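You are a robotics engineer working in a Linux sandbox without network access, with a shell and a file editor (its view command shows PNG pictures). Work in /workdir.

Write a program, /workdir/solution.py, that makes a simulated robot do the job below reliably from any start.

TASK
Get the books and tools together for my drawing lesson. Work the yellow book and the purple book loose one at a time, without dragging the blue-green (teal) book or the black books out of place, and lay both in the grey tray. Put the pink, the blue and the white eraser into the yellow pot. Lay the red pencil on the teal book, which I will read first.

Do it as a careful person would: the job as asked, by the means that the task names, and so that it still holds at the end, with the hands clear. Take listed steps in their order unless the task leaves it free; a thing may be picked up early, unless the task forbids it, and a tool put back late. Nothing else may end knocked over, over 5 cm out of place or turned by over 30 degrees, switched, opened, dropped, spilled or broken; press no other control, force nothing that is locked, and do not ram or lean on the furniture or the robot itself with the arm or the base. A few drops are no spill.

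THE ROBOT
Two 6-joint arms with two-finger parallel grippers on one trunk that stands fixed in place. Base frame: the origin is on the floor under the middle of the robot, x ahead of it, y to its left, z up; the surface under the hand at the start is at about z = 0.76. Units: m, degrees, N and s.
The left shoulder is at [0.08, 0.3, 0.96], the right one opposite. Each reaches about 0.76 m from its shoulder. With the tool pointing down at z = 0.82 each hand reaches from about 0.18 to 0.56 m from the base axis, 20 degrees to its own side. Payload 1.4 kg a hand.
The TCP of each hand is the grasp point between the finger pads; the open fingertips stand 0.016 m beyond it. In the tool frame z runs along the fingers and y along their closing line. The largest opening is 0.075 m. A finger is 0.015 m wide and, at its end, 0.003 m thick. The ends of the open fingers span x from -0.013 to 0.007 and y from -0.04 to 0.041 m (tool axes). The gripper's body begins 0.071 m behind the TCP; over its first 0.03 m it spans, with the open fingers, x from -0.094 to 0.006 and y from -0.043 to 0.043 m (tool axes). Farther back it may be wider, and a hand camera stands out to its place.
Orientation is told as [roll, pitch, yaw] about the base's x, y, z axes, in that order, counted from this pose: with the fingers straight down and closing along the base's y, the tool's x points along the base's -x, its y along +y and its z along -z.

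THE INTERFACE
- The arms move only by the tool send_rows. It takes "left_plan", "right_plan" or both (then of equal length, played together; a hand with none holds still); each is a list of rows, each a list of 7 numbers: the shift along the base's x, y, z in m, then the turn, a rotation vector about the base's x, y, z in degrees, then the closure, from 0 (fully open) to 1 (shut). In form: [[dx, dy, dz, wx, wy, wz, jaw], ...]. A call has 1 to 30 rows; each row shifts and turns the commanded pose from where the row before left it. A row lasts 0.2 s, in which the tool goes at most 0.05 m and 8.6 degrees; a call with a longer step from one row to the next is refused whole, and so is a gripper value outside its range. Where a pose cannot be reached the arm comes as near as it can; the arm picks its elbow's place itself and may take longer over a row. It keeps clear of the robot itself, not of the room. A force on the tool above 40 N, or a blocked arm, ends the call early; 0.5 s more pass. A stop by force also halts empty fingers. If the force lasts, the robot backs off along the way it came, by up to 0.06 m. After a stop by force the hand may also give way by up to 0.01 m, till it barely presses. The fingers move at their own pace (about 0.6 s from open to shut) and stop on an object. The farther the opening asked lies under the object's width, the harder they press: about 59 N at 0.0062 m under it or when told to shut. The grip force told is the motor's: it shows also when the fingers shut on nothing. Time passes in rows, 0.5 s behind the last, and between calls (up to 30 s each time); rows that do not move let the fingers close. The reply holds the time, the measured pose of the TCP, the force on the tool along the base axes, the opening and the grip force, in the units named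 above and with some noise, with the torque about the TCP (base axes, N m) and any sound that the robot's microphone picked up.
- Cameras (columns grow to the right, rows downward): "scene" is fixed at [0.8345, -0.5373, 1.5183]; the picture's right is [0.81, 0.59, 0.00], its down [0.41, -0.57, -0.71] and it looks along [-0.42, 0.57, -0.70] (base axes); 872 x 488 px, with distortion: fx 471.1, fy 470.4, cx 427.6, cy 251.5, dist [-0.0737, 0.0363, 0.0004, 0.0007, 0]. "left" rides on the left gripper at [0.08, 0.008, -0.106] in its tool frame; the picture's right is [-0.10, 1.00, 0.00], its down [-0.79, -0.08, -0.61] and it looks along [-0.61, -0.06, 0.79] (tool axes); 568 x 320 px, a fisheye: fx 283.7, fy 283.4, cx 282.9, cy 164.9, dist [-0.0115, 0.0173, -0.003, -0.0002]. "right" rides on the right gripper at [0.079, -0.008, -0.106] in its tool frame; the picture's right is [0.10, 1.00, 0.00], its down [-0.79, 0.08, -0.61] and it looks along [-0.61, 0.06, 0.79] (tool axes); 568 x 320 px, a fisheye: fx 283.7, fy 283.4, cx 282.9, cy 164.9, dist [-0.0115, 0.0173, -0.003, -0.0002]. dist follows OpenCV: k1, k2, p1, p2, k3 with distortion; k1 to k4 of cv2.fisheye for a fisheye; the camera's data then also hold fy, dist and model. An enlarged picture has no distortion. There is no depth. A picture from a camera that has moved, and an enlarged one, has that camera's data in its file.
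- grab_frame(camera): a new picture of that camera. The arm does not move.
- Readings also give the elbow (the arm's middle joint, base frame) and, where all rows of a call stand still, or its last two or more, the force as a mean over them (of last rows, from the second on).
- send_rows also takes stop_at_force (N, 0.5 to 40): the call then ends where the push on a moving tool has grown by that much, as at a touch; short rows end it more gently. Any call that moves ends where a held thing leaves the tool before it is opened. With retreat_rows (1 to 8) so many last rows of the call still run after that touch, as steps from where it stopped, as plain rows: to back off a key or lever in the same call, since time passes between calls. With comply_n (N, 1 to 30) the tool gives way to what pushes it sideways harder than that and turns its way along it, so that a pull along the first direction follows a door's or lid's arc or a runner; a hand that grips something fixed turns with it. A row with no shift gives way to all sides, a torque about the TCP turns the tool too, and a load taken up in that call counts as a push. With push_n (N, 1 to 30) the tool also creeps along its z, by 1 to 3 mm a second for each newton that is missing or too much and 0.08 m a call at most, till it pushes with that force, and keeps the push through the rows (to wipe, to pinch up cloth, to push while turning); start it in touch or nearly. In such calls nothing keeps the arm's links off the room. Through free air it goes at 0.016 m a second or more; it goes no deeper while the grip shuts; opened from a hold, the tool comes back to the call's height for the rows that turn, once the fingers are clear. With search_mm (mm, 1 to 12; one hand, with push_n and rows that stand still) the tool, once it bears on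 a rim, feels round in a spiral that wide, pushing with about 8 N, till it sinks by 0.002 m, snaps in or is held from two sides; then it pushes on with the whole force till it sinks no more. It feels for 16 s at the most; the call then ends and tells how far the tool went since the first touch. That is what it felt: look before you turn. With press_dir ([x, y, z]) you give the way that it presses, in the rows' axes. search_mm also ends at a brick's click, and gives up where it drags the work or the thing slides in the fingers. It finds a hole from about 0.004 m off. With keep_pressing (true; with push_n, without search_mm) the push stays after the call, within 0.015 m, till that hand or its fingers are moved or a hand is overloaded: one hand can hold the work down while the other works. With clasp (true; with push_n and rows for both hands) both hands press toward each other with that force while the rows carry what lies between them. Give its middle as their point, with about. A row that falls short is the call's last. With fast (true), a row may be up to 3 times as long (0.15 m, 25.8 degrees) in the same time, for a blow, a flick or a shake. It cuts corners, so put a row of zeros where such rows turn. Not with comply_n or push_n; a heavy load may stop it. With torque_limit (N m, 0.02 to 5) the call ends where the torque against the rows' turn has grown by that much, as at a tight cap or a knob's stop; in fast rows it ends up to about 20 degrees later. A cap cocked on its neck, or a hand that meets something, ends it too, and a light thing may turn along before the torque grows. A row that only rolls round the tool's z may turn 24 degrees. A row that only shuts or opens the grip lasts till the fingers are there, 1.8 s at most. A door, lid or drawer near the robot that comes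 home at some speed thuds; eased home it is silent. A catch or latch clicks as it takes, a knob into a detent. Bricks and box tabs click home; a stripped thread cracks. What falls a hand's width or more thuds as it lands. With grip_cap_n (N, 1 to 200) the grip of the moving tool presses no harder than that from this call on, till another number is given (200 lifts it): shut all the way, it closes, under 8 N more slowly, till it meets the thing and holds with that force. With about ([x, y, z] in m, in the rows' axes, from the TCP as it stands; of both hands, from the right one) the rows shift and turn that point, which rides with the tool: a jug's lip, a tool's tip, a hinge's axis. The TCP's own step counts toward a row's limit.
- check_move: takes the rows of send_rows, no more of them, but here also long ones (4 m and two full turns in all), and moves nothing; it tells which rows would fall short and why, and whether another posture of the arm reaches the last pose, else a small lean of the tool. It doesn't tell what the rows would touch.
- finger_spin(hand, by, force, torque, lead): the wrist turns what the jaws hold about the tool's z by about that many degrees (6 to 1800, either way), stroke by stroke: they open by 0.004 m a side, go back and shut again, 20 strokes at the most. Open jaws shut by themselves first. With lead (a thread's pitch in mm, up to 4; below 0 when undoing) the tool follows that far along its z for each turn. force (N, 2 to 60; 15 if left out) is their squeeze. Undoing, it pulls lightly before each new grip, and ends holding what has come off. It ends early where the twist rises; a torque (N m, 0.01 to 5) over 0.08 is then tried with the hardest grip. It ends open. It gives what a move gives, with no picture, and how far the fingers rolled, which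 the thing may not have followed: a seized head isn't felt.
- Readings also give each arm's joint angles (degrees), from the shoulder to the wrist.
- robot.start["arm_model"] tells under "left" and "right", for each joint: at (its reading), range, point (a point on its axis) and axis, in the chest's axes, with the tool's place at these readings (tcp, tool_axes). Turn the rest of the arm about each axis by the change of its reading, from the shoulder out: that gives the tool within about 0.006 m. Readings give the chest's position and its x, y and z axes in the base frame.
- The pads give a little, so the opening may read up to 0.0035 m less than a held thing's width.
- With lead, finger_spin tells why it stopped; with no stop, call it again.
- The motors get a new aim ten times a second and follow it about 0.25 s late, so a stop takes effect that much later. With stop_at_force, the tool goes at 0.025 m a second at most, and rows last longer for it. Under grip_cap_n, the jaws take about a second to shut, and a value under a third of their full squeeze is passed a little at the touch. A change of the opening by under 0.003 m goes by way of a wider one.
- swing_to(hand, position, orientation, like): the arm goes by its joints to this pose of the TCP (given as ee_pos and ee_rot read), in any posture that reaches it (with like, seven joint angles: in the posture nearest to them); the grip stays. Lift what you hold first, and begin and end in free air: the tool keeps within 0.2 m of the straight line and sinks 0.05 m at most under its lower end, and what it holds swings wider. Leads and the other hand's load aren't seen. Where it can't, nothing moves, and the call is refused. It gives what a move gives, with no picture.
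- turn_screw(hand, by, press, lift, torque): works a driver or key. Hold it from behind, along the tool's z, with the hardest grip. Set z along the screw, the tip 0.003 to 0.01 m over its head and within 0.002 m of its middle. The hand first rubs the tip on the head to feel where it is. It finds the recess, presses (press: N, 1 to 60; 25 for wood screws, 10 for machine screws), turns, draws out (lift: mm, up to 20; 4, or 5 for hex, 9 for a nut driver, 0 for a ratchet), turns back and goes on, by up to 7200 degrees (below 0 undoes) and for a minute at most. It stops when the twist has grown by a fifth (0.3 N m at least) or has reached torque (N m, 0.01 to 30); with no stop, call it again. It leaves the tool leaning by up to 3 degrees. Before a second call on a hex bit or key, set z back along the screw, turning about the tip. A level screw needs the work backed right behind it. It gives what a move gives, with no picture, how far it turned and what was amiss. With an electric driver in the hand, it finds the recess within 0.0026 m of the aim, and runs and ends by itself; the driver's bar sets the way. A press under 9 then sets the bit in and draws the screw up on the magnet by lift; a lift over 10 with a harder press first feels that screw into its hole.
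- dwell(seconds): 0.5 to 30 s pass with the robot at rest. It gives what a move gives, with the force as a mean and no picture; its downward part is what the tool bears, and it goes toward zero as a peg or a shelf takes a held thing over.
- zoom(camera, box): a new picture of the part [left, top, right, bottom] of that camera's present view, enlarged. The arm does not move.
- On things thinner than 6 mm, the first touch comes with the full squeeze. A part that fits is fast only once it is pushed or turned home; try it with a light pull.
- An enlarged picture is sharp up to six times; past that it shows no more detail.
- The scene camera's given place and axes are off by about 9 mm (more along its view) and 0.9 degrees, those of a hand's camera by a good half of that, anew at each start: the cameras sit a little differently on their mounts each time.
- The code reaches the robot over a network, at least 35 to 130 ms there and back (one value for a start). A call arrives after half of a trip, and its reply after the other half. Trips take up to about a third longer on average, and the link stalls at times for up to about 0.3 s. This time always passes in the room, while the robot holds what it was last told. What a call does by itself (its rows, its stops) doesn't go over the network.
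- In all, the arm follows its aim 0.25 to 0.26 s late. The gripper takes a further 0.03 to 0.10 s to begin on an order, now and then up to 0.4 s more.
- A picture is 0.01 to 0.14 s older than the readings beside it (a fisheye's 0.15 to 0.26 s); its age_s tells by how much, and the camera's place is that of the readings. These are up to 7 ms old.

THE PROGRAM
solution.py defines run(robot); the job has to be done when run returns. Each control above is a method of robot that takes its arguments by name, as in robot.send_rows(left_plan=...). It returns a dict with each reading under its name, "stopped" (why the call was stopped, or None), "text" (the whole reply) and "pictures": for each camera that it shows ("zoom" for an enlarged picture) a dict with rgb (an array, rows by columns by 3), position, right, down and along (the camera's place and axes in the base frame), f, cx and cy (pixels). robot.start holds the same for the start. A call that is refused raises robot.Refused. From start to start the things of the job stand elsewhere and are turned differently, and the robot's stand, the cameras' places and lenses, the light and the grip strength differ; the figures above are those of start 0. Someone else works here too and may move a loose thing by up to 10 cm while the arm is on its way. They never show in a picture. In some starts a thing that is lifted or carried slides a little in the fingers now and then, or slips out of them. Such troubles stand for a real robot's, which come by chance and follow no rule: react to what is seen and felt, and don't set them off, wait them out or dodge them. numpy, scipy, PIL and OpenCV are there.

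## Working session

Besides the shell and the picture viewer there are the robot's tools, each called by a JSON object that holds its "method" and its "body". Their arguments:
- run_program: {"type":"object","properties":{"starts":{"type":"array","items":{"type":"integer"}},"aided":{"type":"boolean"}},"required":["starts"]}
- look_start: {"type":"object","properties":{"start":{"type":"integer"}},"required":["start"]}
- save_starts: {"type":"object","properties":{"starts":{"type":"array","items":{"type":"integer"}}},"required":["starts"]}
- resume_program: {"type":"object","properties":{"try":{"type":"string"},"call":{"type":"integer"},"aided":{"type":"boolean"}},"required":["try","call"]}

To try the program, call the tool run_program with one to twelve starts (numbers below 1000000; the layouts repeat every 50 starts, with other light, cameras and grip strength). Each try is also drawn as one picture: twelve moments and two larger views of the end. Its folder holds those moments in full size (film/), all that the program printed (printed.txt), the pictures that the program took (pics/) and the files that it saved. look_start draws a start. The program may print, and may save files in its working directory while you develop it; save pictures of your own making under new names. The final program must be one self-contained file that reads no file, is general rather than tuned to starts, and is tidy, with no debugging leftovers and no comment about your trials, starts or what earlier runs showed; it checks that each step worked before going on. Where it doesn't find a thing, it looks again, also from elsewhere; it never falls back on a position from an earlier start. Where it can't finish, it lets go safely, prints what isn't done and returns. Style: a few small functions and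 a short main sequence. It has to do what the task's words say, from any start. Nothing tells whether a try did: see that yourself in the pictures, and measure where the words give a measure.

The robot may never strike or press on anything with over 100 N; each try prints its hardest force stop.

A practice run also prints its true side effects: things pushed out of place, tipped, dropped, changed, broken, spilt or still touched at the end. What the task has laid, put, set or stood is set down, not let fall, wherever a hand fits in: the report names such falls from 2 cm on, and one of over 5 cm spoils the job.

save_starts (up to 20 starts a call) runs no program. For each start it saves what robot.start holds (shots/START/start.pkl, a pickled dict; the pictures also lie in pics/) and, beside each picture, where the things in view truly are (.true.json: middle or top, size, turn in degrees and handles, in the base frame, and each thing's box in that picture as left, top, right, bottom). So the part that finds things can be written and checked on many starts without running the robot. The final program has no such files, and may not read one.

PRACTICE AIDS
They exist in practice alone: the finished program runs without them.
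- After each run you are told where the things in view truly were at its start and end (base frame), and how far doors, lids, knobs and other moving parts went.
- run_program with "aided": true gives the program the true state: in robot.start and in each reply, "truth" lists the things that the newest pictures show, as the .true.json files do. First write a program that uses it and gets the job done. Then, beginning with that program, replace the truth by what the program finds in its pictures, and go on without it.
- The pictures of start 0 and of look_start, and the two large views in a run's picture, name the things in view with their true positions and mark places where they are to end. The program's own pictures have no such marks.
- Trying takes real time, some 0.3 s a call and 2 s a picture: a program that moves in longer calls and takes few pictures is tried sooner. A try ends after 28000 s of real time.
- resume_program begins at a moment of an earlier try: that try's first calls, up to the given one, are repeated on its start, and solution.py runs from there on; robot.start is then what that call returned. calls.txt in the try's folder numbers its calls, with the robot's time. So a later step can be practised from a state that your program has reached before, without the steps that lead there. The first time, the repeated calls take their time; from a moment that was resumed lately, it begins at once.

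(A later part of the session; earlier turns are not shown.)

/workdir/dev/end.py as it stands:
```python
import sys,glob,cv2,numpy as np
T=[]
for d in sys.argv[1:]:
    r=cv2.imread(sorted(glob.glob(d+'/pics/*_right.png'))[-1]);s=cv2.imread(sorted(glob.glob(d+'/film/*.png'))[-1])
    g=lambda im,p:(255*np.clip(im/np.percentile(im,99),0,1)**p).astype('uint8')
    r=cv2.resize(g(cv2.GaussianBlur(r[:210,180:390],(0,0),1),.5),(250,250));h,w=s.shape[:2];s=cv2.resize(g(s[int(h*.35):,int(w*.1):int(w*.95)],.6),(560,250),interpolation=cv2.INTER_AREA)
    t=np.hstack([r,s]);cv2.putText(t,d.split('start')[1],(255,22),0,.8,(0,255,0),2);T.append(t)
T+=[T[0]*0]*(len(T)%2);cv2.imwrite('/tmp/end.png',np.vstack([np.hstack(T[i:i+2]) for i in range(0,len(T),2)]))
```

View /tmp/end.png

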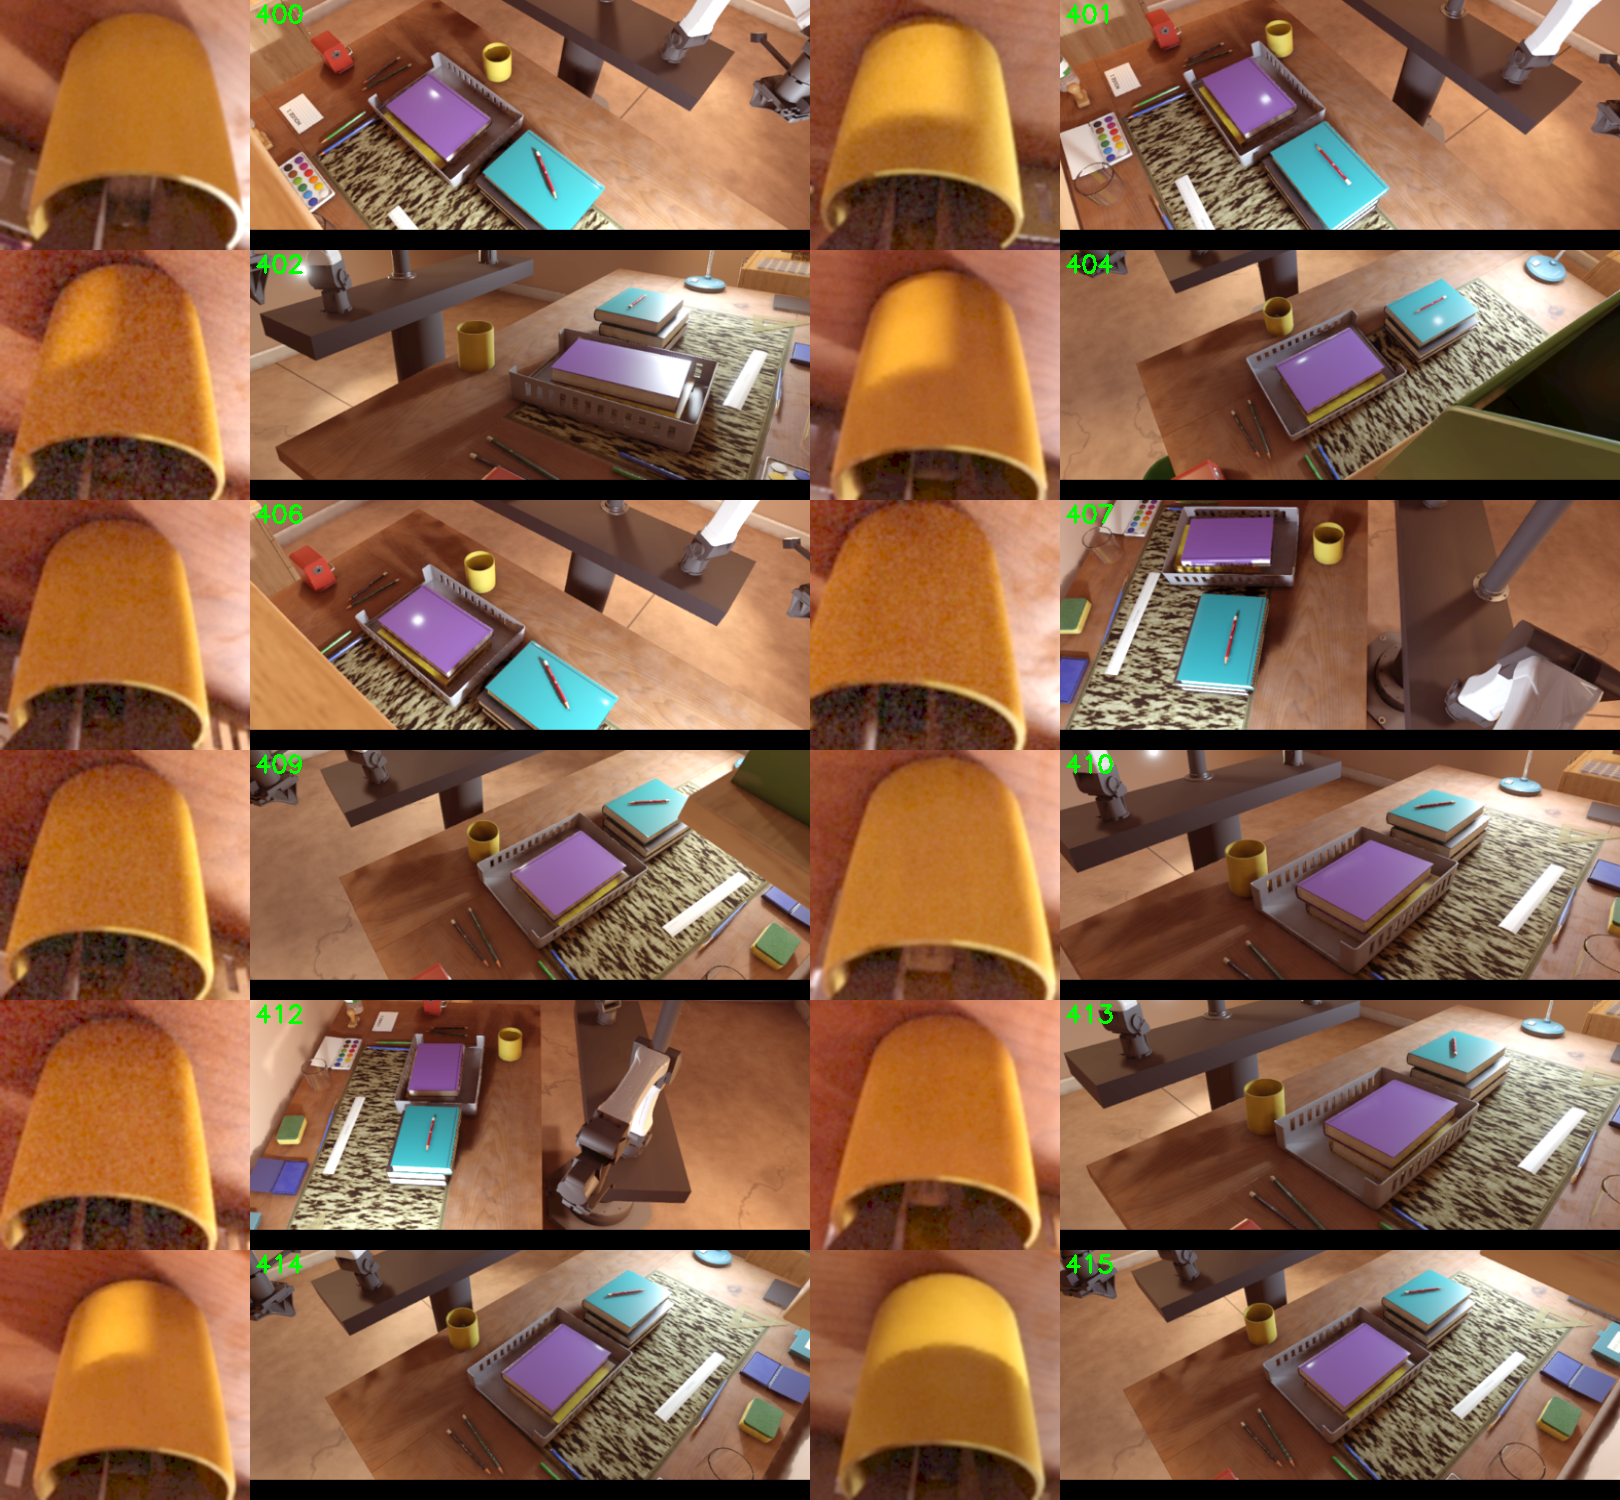

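{"method": "run_program", "body": {"starts": [416,417,418,419,420,421,422,423,424,425,426,429]}}

```text
start 416: the program ran to its end; ended at 666 s after 359 calls; force stops 0; side effects: none; picture: runs/049_start416/film.png
truly, at the start (base frame, m): book middle [0.57, 0.172, 0.913], turned 5.0 degrees; drawing tray middle [0.62, -0.15, 0.792], turned 0.0 degrees; book middle [0.59, 0.172, 0.879], turned 5.0 degrees; big eraser middle [0.43, 0.057, 0.766], turned 117.0 degrees; pencil pot middle [0.418, -0.199, 0.81], turned 9.0 degrees; eraser middle [0.37, -0.4, 0.766], turned 161.0 degrees; small eraser middle [0.44, -0.431, 0.765], turned 132.0 degrees; two B pencil middle [0.337, -0.101, 0.764], turned -149.0 degrees; book middle [0.61, 0.18, 0.845], turned 5.0 degrees; book middle [0.63, 0.176, 0.811], turned 5.0 degrees; book middle [0.63, 0.18, 0.777], turned 5.0 degrees; hard pencil middle [0.65, -0.4, 0.764], turned -8.0 degrees; soft pencil middle [0.645, -0.435, 0.764], turned 3.0 degrees; shavings drawer middle [0.716, -0.565, 0.781], slid to 0.0 (shut 0.0, open 0.05)
truly, at the end (base frame, m): book middle [0.658, -0.142, 0.781], turned -66.0 degrees; drawing tray middle [0.621, -0.15, 0.792], turned 0.0 degrees; book middle [0.64, -0.141, 0.815], turned -23.0 degrees; pencil pot middle [0.418, -0.199, 0.81], turned 9.0 degrees; eraser middle [0.42, -0.2, 0.795], turned -164.0 degrees; two B pencil middle [0.591, 0.178, 0.866], turned -119.0 degrees; book middle [0.61, 0.18, 0.845], turned 4.0 degrees
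truly, parts that move: shavings drawer slides from 0 (shut) to 50 (open) mm: 0 at the start, 0 to 0 on the way, 0 at the end; instrument drawer slides from 0 (shut) to 320 (open) mm: 0 at the start, 0 to 0 on the way, 0 at the end; eraser drawer slides from 0 (shut) to 320 (open) mm: 0 at the start, 0 to 0 on the way, 0 at the end; lamp head turns from -25 (shut) to 20 (open) degrees: 0 at the start, 0 to 0 on the way, 0 at the end; lamp switch turns from -10 (shut) to 10 (open) degrees: 10 at the start, 10 to 10 on the way, 10 at the end; pencil drawer slides from 0 (shut) to 320 (open) mm: 0 at the start, 0 to 0 on the way, 0 at the end; sharpener crank turns from 0 (shut) to 360 (open) degrees: 0 at the start, 0 to 0 on the way, 0 at the end
Trouble: the red pencil is not in the fingers
Not in its place: nothing

start 417: the program ran to its end; ended at 702 s after 378 calls; force stops 0; side effects: none; picture: runs/049_start417/film.png
truly, at the start (base frame, m): book middle [0.57, 0.272, 0.913], turned 5.0 degrees; drawing tray middle [0.62, -0.05, 0.792], turned 0.0 degrees; book middle [0.59, 0.272, 0.879], turned 5.0 degrees; big eraser middle [0.446, 0.124, 0.766], turned -174.0 degrees; pencil pot middle [0.397, -0.099, 0.81], turned -65.0 degrees; eraser middle [0.305, -0.15, 0.766], turned -179.0 degrees; small eraser middle [0.426, -0.288, 0.765], turned -64.0 degrees; two B pencil middle [0.365, 0.081, 0.764], turned 69.0 degrees; book middle [0.61, 0.28, 0.845], turned 5.0 degrees; book middle [0.63, 0.276, 0.811], turned 5.0 degrees; book middle [0.63, 0.28, 0.777], turned 5.0 degrees; soft pencil middle [0.645, -0.335, 0.764], turned 3.0 degrees; hard pencil middle [0.65, -0.3, 0.764], turned -8.0 degrees; shavings drawer middle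 [0.716, -0.465, 0.781], slid to 0.0 (shut 0.0, open 0.05)
truly, at the end (base frame, m): book middle [0.648, -0.045, 0.781], turned 6.0 degrees; drawing tray middle [0.62, -0.05, 0.792], turned 0.0 degrees; book middle [0.633, -0.049, 0.815], turned 6.0 degrees; pencil pot middle [0.396, -0.1, 0.81], turned -65.0 degrees; two B pencil middle [0.593, 0.282, 0.866], turned 121.0 degrees; book middle [0.61, 0.28, 0.845], turned -13.0 degrees
truly, parts that move: shavings drawer slides from 0 (shut) to 50 (open) mm: 0 at the start, 0 to 0 on the way, 0 at the end; instrument drawer slides from 0 (shut) to 320 (open) mm: 0 at the start, 0 to 0 on the way, 0 at the end; eraser drawer slides from 0 (shut) to 320 (open) mm: 0 at the start, 0 to 0 on the way, 0 at the end; sharpener crank turns from 0 (shut) to 360 (open) degrees: 0 at the start, 0 to 0 on the way, 0 at the end; lamp head turns from -25 (shut) to 20 (open) degrees: 0 at the start, 0 to 0 on the way, 0 at the end
Trouble: something is in the way of the right hand
Not in its place: nothing

start 418: the program ran to its end; ended at 633 s after 330 calls; force stops 0; side effects: none; picture: runs/049_start418/film.png
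truly, at the start (base frame, m): book middle [0.52, 0.222, 0.913], turned 5.0 degrees; drawing tray middle [0.57, -0.1, 0.792], turned 0.0 degrees; book middle [0.54, 0.222, 0.879], turned 5.0 degrees; big eraser middle [0.376, 0.003, 0.766], turned -111.0 degrees; pencil pot middle [0.358, -0.136, 0.81], turned -77.0 degrees; eraser middle [0.401, -0.28, 0.766], turned 37.0 degrees; small eraser middle [0.269, -0.267, 0.765], turned -174.0 degrees; two B pencil middle [0.304, 0.068, 0.764], turned -113.0 degrees; book middle [0.56, 0.23, 0.845], turned 5.0 degrees; hard pencil middle [0.6, -0.35, 0.764], turned -8.0 degrees; soft pencil middle [0.595, -0.385, 0.764], turned 3.0 degrees; book middle [0.58, 0.226, 0.811], turned 5.0 degrees; book middle [0.58, 0.23, 0.777], turned 5.0 degrees; shavings drawer middle [0.666, -0.515, 0.781], slid to 0.0 (shut 0.0, open 0.05); sharpener crank middle [0.67, -0.584, 0.819], turned to 0.0 degrees (shut 0.0, open 360.0); colour pencil middle [0.79, -0.285, 0.764], turned 1.0 degrees
truly, at the end (base frame, m): book middle [0.601, -0.086, 0.781], turned -29.0 degrees; drawing tray middle [0.57, -0.1, 0.792], turned 0.0 degrees; book middle [0.583, -0.089, 0.815], turned -11.0 degrees; pencil pot middle [0.358, -0.136, 0.81], turned -77.0 degrees; two B pencil middle [0.543, 0.225, 0.866], turned -90.0 degrees; book middle [0.56, 0.23, 0.845], turned -4.0 degrees
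truly, parts that move: shavings drawer slides from 0 (shut) to 50 (open) mm: 0 at the start, 0 to 0 on the way, 0 at the end; sharpener crank turns from 0 (shut) to 360 (open) degrees: 0 at the start, 0 to 0 on the way, 0 at the end; instrument drawer slides from 0 (shut) to 320 (open) mm: 0 at the start, 0 to 0 on the way, 0 at the end; lamp head turns from -25 (shut) to 20 (open) degrees: 0 at the start, 0 to 0 on the way, 0 at the end; eraser drawer slides from 0 (shut) to 320 (open) mm: 0 at the start, 0 to 0 on the way, 0 at the end; pencil drawer slides from 0 (shut) to 320 (open) mm: 0 at the start, 0 to 0 on the way, 0 at the end
Not in its place: nothing

start 419: the program ran to its end; ended at 615 s after 332 calls; force stops 0; side effects: none; picture: runs/049_start419/film.png
truly, at the start (base frame, m): book middle [0.57, 0.222, 0.913], turned 5.0 degrees; drawing tray middle [0.62, -0.1, 0.792], turned 0.0 degrees; book middle [0.59, 0.222, 0.879], turned 5.0 degrees; big eraser middle [0.442, 0.112, 0.766], turned -139.0 degrees; pencil pot middle [0.411, -0.142, 0.81], turned -81.0 degrees; eraser middle [0.316, -0.298, 0.766], turned -82.0 degrees; small eraser middle [0.372, -0.391, 0.765], turned 100.0 degrees; two B pencil middle [0.336, -0.069, 0.764], turned -87.0 degrees; book middle [0.61, 0.23, 0.845], turned 5.0 degrees; book middle [0.63, 0.226, 0.811], turned 5.0 degrees; book middle [0.63, 0.23, 0.777], turned 5.0 degrees; hard pencil middle [0.65, -0.35, 0.764], turned -8.0 degrees; soft pencil middle [0.645, -0.385, 0.764], turned 3.0 degrees; shavings drawer middle [0.716, -0.515, 0.781], slid to 0.0 (shut 0.0, open 0.05); sharpener crank middle [0.72, -0.584, 0.819], turned to 0.0 degrees (shut 0.0, open 360.0)
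truly, at the end (base frame, m): book middle [0.658, -0.091, 0.781], turned -34.0 degrees; drawing tray middle [0.621, -0.1, 0.792], turned 0.0 degrees; book middle [0.639, -0.094, 0.815], turned -7.0 degrees; pencil pot middle [0.411, -0.142, 0.81], turned -81.0 degrees; two B pencil middle [0.599, 0.227, 0.866], turned -60.0 degrees; book middle [0.61, 0.23, 0.845], turned 4.0 degrees
truly, parts that move: shavings drawer slides from 0 (shut) to 50 (open) mm: 0 at the start, 0 to 0 on the way, 0 at the end; sharpener crank turns from 0 (shut) to 360 (open) degrees: 0 at the start, 0 to 0 on the way, 0 at the end; instrument drawer slides from 0 (shut) to 320 (open) mm: 0 at the start, 0 to 0 on the way, 0 at the end; eraser drawer slides from 0 (shut) to 320 (open) mm: 0 at the start, 0 to 0 on the way, 0 at the end; lamp head turns from -25 (shut) to 20 (open) degrees: 0 at the start, 0 to 0 on the way, 0 at the end; lamp switch turns from -10 (shut) to 10 (open) degrees: 10 at the start, 10 to 10 on the way, 10 at the end; pencil drawer slides from 0 (shut) to 320 (open) mm: 0 at the start, 0 to 0 on the way, 0 at the end
Not in its place: nothing

start 420: the program ran to its end; ended at 636 s after 333 calls; force stops 0; side effects: none; picture: runs/049_start420/film.png
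truly, at the start (base frame, m): book middle [0.57, 0.172, 0.913], turned 5.0 degrees; drawing tray middle [0.62, -0.15, 0.792], turned 0.0 degrees; book middle [0.59, 0.172, 0.879], turned 5.0 degrees; big eraser middle [0.36, -0.057, 0.766], turned 73.0 degrees; pencil pot middle [0.43, -0.157, 0.81], turned -89.0 degrees; eraser middle [0.412, -0.241, 0.766], turned 52.0 degrees; small eraser middle [0.423, -0.422, 0.765], turned 44.0 degrees; two B pencil middle [0.416, 0.044, 0.764], turned 96.0 degrees; book middle [0.61, 0.18, 0.845], turned 5.0 degrees; book middle [0.63, 0.176, 0.811], turned 5.0 degrees; book middle [0.63, 0.18, 0.777], turned 5.0 degrees; hard pencil middle [0.65, -0.4, 0.764], turned -8.0 degrees; soft pencil middle [0.645, -0.435, 0.764], turned 3.0 degrees; shavings drawer middle [0.716, -0.565, 0.781], slid to 0.0 (shut 0.0, open 0.05)
truly, at the end (base frame, m): book middle [0.662, -0.141, 0.781], turned -18.0 degrees; drawing tray middle [0.621, -0.15, 0.792], turned 0.0 degrees; book middle [0.638, -0.143, 0.815], turned -23.0 degrees; pencil pot middle [0.43, -0.161, 0.81], turned -89.0 degrees; two B pencil middle [0.602, 0.171, 0.866], turned -90.0 degrees; book middle [0.61, 0.18, 0.845], turned -45.0 degrees
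truly, parts that move: shavings drawer slides from 0 (shut) to 50 (open) mm: 0 at the start, 0 to 0 on the way, 0 at the end; instrument drawer slides from 0 (shut) to 320 (open) mm: 0 at the start, 0 to 0 on the way, 0 at the end; eraser drawer slides from 0 (shut) to 320 (open) mm: 0 at the start, 0 to 0 on the way, 0 at the end; lamp head turns from -25 (shut) to 20 (open) degrees: 0 at the start, 0 to 0 on the way, 0 at the end; lamp switch turns from -10 (shut) to 10 (open) degrees: 10 at the start, 10 to 10 on the way, 10 at the end; pencil drawer slides from 0 (shut) to 320 (open) mm: 0 at the start, 0 to 0 on the way, 0 at the end; sharpener crank turns from 0 (shut) to 360 (open) degrees: 0 at the start, 0 to 0 on the way, 0 at the end
Not in its place: nothing

start 421: the program ran to its end; ended at 729 s after 366 calls; force stops 0; side effects: none; picture: runs/049_start421/film.png
truly, at the start (base frame, m): book middle [0.57, 0.272, 0.913], turned 5.0 degrees; drawing tray middle [0.67, -0.009, 0.792], turned -92.0 degrees; book middle [0.59, 0.272, 0.879], turned 5.0 degrees; big eraser middle [0.394, 0.105, 0.766], turned -47.0 degrees; pencil pot middle [0.399, -0.146, 0.81], turned -148.0 degrees; eraser middle [0.469, -0.316, 0.766], turned 141.0 degrees; small eraser middle [0.362, -0.319, 0.765], turned -167.0 degrees; two B pencil middle [0.326, -0.008, 0.764], turned -54.0 degrees; book middle [0.61, 0.28, 0.845], turned 5.0 degrees; book middle [0.63, 0.276, 0.811], turned 5.0 degrees; book middle [0.63, 0.28, 0.777], turned 5.0 degrees; soft pencil middle [0.645, -0.335, 0.764], turned 3.0 degrees; hard pencil middle [0.65, -0.3, 0.764], turned -8.0 degrees; shavings drawer middle [0.716, -0.465, 0.781], slid to 0.0 (shut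 0.0, open 0.05)
truly, at the end (base frame, m): book middle [0.69, -0.01, 0.781], turned -18.0 degrees; drawing tray middle [0.67, -0.009, 0.792], turned -92.0 degrees; book middle [0.67, -0.008, 0.815], turned -14.0 degrees; pencil pot middle [0.399, -0.146, 0.81], turned -148.0 degrees; two B pencil middle [0.6, 0.326, 0.866], turned 91.0 degrees; book middle [0.61, 0.28, 0.845], turned 4.0 degrees
truly, parts that move: shavings drawer slides from 0 (shut) to 50 (open) mm: 0 at the start, 0 to 0 on the way, 0 at the end; instrument drawer slides from 0 (shut) to 320 (open) mm: 0 at the start, 0 to 0 on the way, 0 at the end; eraser drawer slides from 0 (shut) to 320 (open) mm: 0 at the start, 0 to 0 on the way, 0 at the end; sharpener crank turns from 0 (shut) to 360 (open) degrees: 0 at the start, 0 to 0 on the way, 0 at the end
Not in its place: nothing

start 422: the program ran to its end; ended at 750 s after 390 calls; force stops 0; side effects: none; picture: runs/049_start422/film.png
truly, at the start (base frame, m): book middle [0.57, 0.222, 0.913], turned 5.0 degrees; drawing tray middle [0.677, -0.044, 0.792], turned 92.0 degrees; book middle [0.59, 0.222, 0.879], turned 5.0 degrees; big eraser middle [0.421, 0.084, 0.766], turned 167.0 degrees; pencil pot middle [0.357, -0.173, 0.81], turned -139.0 degrees; eraser middle [0.428, -0.356, 0.766], turned -160.0 degrees; small eraser middle [0.372, -0.354, 0.765], turned -130.0 degrees; two B pencil middle [0.419, 0.014, 0.764], turned -6.0 degrees; book middle [0.61, 0.23, 0.845], turned 5.0 degrees; book middle [0.63, 0.226, 0.811], turned 5.0 degrees; book middle [0.63, 0.23, 0.777], turned 5.0 degrees; hard pencil middle [0.65, -0.35, 0.764], turned -8.0 degrees; soft pencil middle [0.645, -0.385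, 0.764], turned 3.0 degrees; shavings drawer middle [0.716, -0.515, 0.781], slid to 0.0 (shut 0.0, open 0.05); sharpener crank middle [0.72, -0.584, 0.819], turned to 0.0 degrees (shut 0.0, open 360.0)
truly, at the end (base frame, m): book middle [0.709, -0.041, 0.781], turned -83.0 degrees; drawing tray middle [0.677, -0.044, 0.792], turned 92.0 degrees; book middle [0.692, -0.041, 0.815], turned -46.0 degrees; pencil pot middle [0.357, -0.175, 0.81], turned -139.0 degrees; two B pencil middle [0.597, 0.232, 0.866], turned 89.0 degrees; book middle [0.61, 0.23, 0.845], turned 4.0 degrees
truly, parts that move: shavings drawer slides from 0 (shut) to 50 (open) mm: 0 at the start, 0 to 0 on the way, 0 at the end; sharpener crank turns from 0 (shut) to 360 (open) degrees: 0 at the start, 0 to 0 on the way, 0 at the end; instrument drawer slides from 0 (shut) to 320 (open) mm: 0 at the start, 0 to 0 on the way, 0 at the end; eraser drawer slides from 0 (shut) to 320 (open) mm: 0 at the start, 0 to 0 on the way, 0 at the end; lamp head turns from -25 (shut) to 20 (open) degrees: 0 at the start, 0 to 0 on the way, 0 at the end; lamp switch turns from -10 (shut) to 10 (open) degrees: 10 at the start, 10 to 10 on the way, 10 at the end; pencil drawer slides from 0 (shut) to 320 (open) mm: 0 at the start, 0 to 0 on the way, 0 at the end
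Trouble: the blue eraser has moved
Not in its place: nothing

start 423: the program ran to its end; ended at 626 s after 336 calls; force stops 0; side effects: none; picture: runs/049_start423/film.png
truly, at the start (base frame, m): book middle [0.62, 0.222, 0.913], turned 5.0 degrees; drawing tray middle [0.67, -0.1, 0.792], turned 0.0 degrees; book middle [0.64, 0.222, 0.879], turned 5.0 degrees; big eraser middle [0.486, 0.029, 0.766], turned 114.0 degrees; pencil pot middle [0.468, -0.163, 0.81], turned -174.0 degrees; eraser middle [0.366, -0.196, 0.766], turned 21.0 degrees; small eraser middle [0.455, -0.381, 0.765], turned -92.0 degrees; two B pencil middle [0.388, 0.078, 0.764], turned 123.0 degrees; book middle [0.66, 0.23, 0.845], turned 5.0 degrees; book middle [0.68, 0.226, 0.811], turned 5.0 degrees; book middle [0.68, 0.23, 0.777], turned 5.0 degrees; hard pencil middle [0.7, -0.35, 0.764], turned -8.0 degrees; soft pencil middle [0.695, -0.385, 0.764], turned 3.0 degrees; shavings drawer middle [0.766, -0.515, 0.781], slid to 0.0 (shut 0.0, open 0.05)
truly, at the end (base frame, m): book middle [0.695, -0.094, 0.781], turned -18.0 degrees; drawing tray middle [0.67, -0.1, 0.792], turned 0.0 degrees; book middle [0.68, -0.096, 0.815], turned -7.0 degrees; pencil pot middle [0.468, -0.163, 0.81], turned -174.0 degrees; two B pencil middle [0.645, 0.228, 0.866], turned 60.0 degrees; book middle [0.66, 0.23, 0.845], turned 4.0 degrees
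truly, parts that move: shavings drawer slides from 0 (shut) to 50 (open) mm: 0 at the start, 0 to 0 on the way, 0 at the end; eraser drawer slides from 0 (shut) to 320 (open) mm: 0 at the start, 0 to 0 on the way, 0 at the end; instrument drawer slides from 0 (shut) to 320 (open) mm: 0 at the start, 0 to 0 on the way, 0 at the end; lamp head turns from -25 (shut) to 20 (open) degrees: 0 at the start, 0 to 0 on the way, 0 at the end; lamp switch turns from -10 (shut) to 10 (open) degrees: 10 at the start, 10 to 10 on the way, 10 at the end; sharpener crank turns from 0 (shut) to 360 (open) degrees: 0 at the start, 0 to 0 on the way, 0 at the end
Not in its place: nothing

start 424: the program ran to its end; ended at 690 s after 350 calls; force stops 0; side effects: none; picture: runs/049_start424/film.png
truly, at the start (base frame, m): book middle [0.57, 0.172, 0.913], turned 5.0 degrees; drawing tray middle [0.62, -0.15, 0.792], turned 0.0 degrees; book middle [0.59, 0.172, 0.879], turned 5.0 degrees; big eraser middle [0.453, 0.054, 0.766], turned 71.0 degrees; pencil pot middle [0.356, -0.19, 0.81], turned 22.0 degrees; eraser middle [0.403, -0.295, 0.766], turned -72.0 degrees; small eraser middle [0.397, -0.382, 0.765], turned -118.0 degrees; two B pencil middle [0.402, -0.034, 0.764], turned 83.0 degrees; book middle [0.61, 0.18, 0.845], turned 5.0 degrees; book middle [0.63, 0.176, 0.811], turned 5.0 degrees; book middle [0.63, 0.18, 0.777], turned 5.0 degrees; hard pencil middle [0.65, -0.4, 0.764], turned -8.0 degrees; soft pencil middle [0.645, -0.435, 0.764], turned 3.0 degrees; shavings drawer middle [0.716, -0.565, 0.781], slid to 0.0 (shut 0.0, open 0.05)
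truly, at the end (base frame, m): book middle [0.652, -0.14, 0.781], turned -16.0 degrees; drawing tray middle [0.62, -0.15, 0.792], turned 0.0 degrees; book middle [0.633, -0.144, 0.815], turned -5.0 degrees; pencil pot middle [0.356, -0.19, 0.81], turned 22.0 degrees; two B pencil middle [0.595, 0.179, 0.866], turned -90.0 degrees; book middle [0.61, 0.18, 0.845], turned 4.0 degrees
truly, parts that move: shavings drawer slides from 0 (shut) to 50 (open) mm: 0 at the start, 0 to 0 on the way, 0 at the end; instrument drawer slides from 0 (shut) to 320 (open) mm: 0 at the start, 0 to 0 on the way, 0 at the end; eraser drawer slides from 0 (shut) to 320 (open) mm: 0 at the start, 0 to 0 on the way, 0 at the end; lamp head turns from -25 (shut) to 20 (open) degrees: 0 at the start, 0 to 0 on the way, 0 at the end; lamp switch turns from -10 (shut) to 10 (open) degrees: 10 at the start, 10 to 10 on the way, 10 at the end; pencil drawer slides from 0 (shut) to 320 (open) mm: 0 at the start, 0 to 0 on the way, 0 at the end; sharpener crank turns from 0 (shut) to 360 (open) degrees: 0 at the start, 0 to 0 on the way, 0 at the end
Trouble: the blue eraser is not in the fingers
Not in its place: nothing

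start 425: the program ran to its end; ended at 642 s after 344 calls; force stops 0; side effects: none; picture: runs/049_start425/film.png
truly, at the start (base frame, m): book middle [0.57, 0.222, 0.913], turned 5.0 degrees; drawing tray middle [0.62, -0.1, 0.792], turned 0.0 degrees; book middle [0.59, 0.222, 0.879], turned 5.0 degrees; big eraser middle [0.37, 0.106, 0.766], turned -133.0 degrees; pencil pot middle [0.394, -0.17, 0.81], turned -174.0 degrees; eraser middle [0.398, -0.342, 0.766], turned 27.0 degrees; small eraser middle [0.341, -0.384, 0.765], turned 4.0 degrees; two B pencil middle [0.367, -0.035, 0.764], turned -91.0 degrees; book middle [0.61, 0.23, 0.845], turned 5.0 degrees; book middle [0.63, 0.226, 0.811], turned 5.0 degrees; book middle [0.63, 0.23, 0.777], turned 5.0 degrees; hard pencil middle [0.65, -0.35, 0.764], turned -8.0 degrees; soft pencil middle [0.645, -0.385, 0.764], turned 3.0 degrees; shavings drawer middle [0.716, -0.515, 0.781], slid to 0.0 (shut 0.0, open 0.05); sharpener crank middle [0.72, -0.584, 0.819], turned to 0.0 degrees (shut 0.0, open 360.0)
truly, at the end (base frame, m): book middle [0.644, -0.096, 0.781], turned -19.0 degrees; drawing tray middle [0.62, -0.1, 0.792], turned 0.0 degrees; book middle [0.629, -0.096, 0.815], turned -10.0 degrees; pencil pot middle [0.394, -0.17, 0.81], turned -174.0 degrees; two B pencil middle [0.597, 0.23, 0.866], turned -60.0 degrees; book middle [0.61, 0.23, 0.845], turned 4.0 degrees
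truly, parts that move: shavings drawer slides from 0 (shut) to 50 (open) mm: 0 at the start, 0 to 0 on the way, 0 at the end; sharpener crank turns from 0 (shut) to 360 (open) degrees: 0 at the start, 0 to 0 on the way, 0 at the end; instrument drawer slides from 0 (shut) to 320 (open) mm: 0 at the start, 0 to 0 on the way, 0 at the end; eraser drawer slides from 0 (shut) to 320 (open) mm: 0 at the start, 0 to 0 on the way, 0 at the end; lamp head turns from -25 (shut) to 20 (open) degrees: 0 at the start, 0 to 0 on the way, 0 at the end; lamp switch turns from -10 (shut) to 10 (open) degrees: 10 at the start, 10 to 10 on the way, 10 at the end; pencil drawer slides from 0 (shut) to 320 (open) mm: 0 at the start, 0 to 0 on the way, 0 at the end
Trouble: the pink eraser has moved
Not in its place: nothing

start 426: the program ran to its end; ended at 642 s after 342 calls; force stops 0; side effects: none; picture: runs/049_start426/film.png
truly, at the start (base frame, m): book middle [0.57, 0.222, 0.913], turned 2.0 degrees; drawing tray middle [0.62, -0.1, 0.792], turned 0.0 degrees; book middle [0.59, 0.222, 0.879], turned 5.0 degrees; big eraser middle [0.38, -0.021, 0.766], turned 112.0 degrees; pencil pot middle [0.425, -0.114, 0.81], turned -2.0 degrees; eraser middle [0.34, -0.298, 0.766], turned 167.0 degrees; small eraser middle [0.373, -0.215, 0.765], turned 92.0 degrees; two B pencil middle [0.428, 0.088, 0.764], turned -58.0 degrees; book middle [0.61, 0.23, 0.845], turned 5.0 degrees; book middle [0.63, 0.226, 0.811], turned 5.0 degrees; book middle [0.63, 0.23, 0.777], turned 5.0 degrees; hard pencil middle [0.65, -0.35, 0.764], turned -8.0 degrees; soft pencil middle [0.645, -0.385, 0.764], turned 3.0 degrees; shavings drawer middle [0.716, -0.515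, 0.781], slid to 0.0 (shut 0.0, open 0.05); sharpener crank middle [0.72, -0.584, 0.819], turned to 0.0 degrees (shut 0.0, open 360.0)
truly, at the end (base frame, m): book middle [0.65, -0.093, 0.781], turned -65.0 degrees; drawing tray middle [0.62, -0.1, 0.792], turned 0.0 degrees; book middle [0.635, -0.092, 0.815], turned -26.0 degrees; pencil pot middle [0.425, -0.114, 0.81], turned -2.0 degrees; two B pencil middle [0.594, 0.229, 0.866], turned -30.0 degrees; book middle [0.61, 0.23, 0.845], turned 4.0 degrees
truly, parts that move: shavings drawer slides from 0 (shut) to 50 (open) mm: 0 at the start, 0 to 0 on the way, 0 at the end; sharpener crank turns from 0 (shut) to 360 (open) degrees: 0 at the start, 0 to 0 on the way, 0 at the end; instrument drawer slides from 0 (shut) to 320 (open) mm: 0 at the start, 0 to 0 on the way, 0 at the end; eraser drawer slides from 0 (shut) to 320 (open) mm: 0 at the start, 0 to 0 on the way, 0 at the end; lamp head turns from -25 (shut) to 20 (open) degrees: 0 at the start, 0 to 0 on the way, 0 at the end; lamp switch turns from -10 (shut) to 10 (open) degrees: 10 at the start, 10 to 10 on the way, 10 at the end; pencil drawer slides from 0 (shut) to 320 (open) mm: 0 at the start, 0 to 0 on the way, 0 at the end
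Not in its place: nothing

start 429: the program ran to its end; ended at 611 s after 325 calls; force stops 0; side effects: none; picture: runs/049_start429/film.png
truly, at the start (base frame, m): book middle [0.57, 0.172, 0.913], turned 5.0 degrees; drawing tray middle [0.597, -0.145, 0.792], turned 6.0 degrees; book middle [0.59, 0.172, 0.879], turned 5.0 degrees; big eraser middle [0.407, 0.069, 0.766], turned 1.0 degrees; pencil pot middle [0.329, -0.217, 0.81], turned 19.0 degrees; eraser middle [0.489, -0.419, 0.766], turned 81.0 degrees; small eraser middle [0.304, -0.41, 0.765], turned 135.0 degrees; two B pencil middle [0.379, -0.051, 0.764], turned -149.0 degrees; book middle [0.61, 0.18, 0.845], turned 5.0 degrees; book middle [0.63, 0.176, 0.811], turned 5.0 degrees; book middle [0.63, 0.18, 0.777], turned 5.0 degrees; hard pencil middle [0.65, -0.4, 0.764], turned -8.0 degrees; soft pencil middle [0.645, -0.435, 0.764], turned 3.0 degrees; shavings drawer middle [0.716, -0.565, 0.781], slid to 0.0 (shut 0.0, open 0.05)
truly, at the end (base frame, m): book middle [0.626, -0.135, 0.781], turned -88.0 degrees; drawing tray middle [0.597, -0.145, 0.792], turned 6.0 degrees; book middle [0.613, -0.137, 0.815], turned -20.0 degrees; pencil pot middle [0.328, -0.219, 0.81], turned 20.0 degrees; two B pencil middle [0.598, 0.178, 0.866], turned 89.0 degrees; book middle [0.61, 0.18, 0.845], turned 4.0 degrees
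truly, parts that move: shavings drawer slides from 0 (shut) to 50 (open) mm: 0 at the start, 0 to 0 on the way, 0 at the end; instrument drawer slides from 0 (shut) to 320 (open) mm: 0 at the start, 0 to 0 on the way, 0 at the end; eraser drawer slides from 0 (shut) to 320 (open) mm: 0 at the start, 0 to 0 on the way, 0 at the end; lamp switch turns from -10 (shut) to 10 (open) degrees: 10 at the start, 10 to 10 on the way, 10 at the end; lamp head turns from -25 (shut) to 20 (open) degrees: 0 at the start, 0 to 0 on the way, 0 at the end; pencil drawer slides from 0 (shut) to 320 (open) mm: 0 at the start, 0 to 0 on the way, 0 at the end; sharpener crank turns from 0 (shut) to 360 (open) degrees: 0 at the start, 0 to 0 on the way, 0 at the end
Not in its place: nothing
```

```bash
cd /workdir; python dev/end.py runs/049_start*; ls runs/049_start421/pics | grep png | tail -8
```

```text
346_right.png
358_right.png
366_right.png
374_left.png
377_left.png
380_left.png
384_left.png
410_left.png
```

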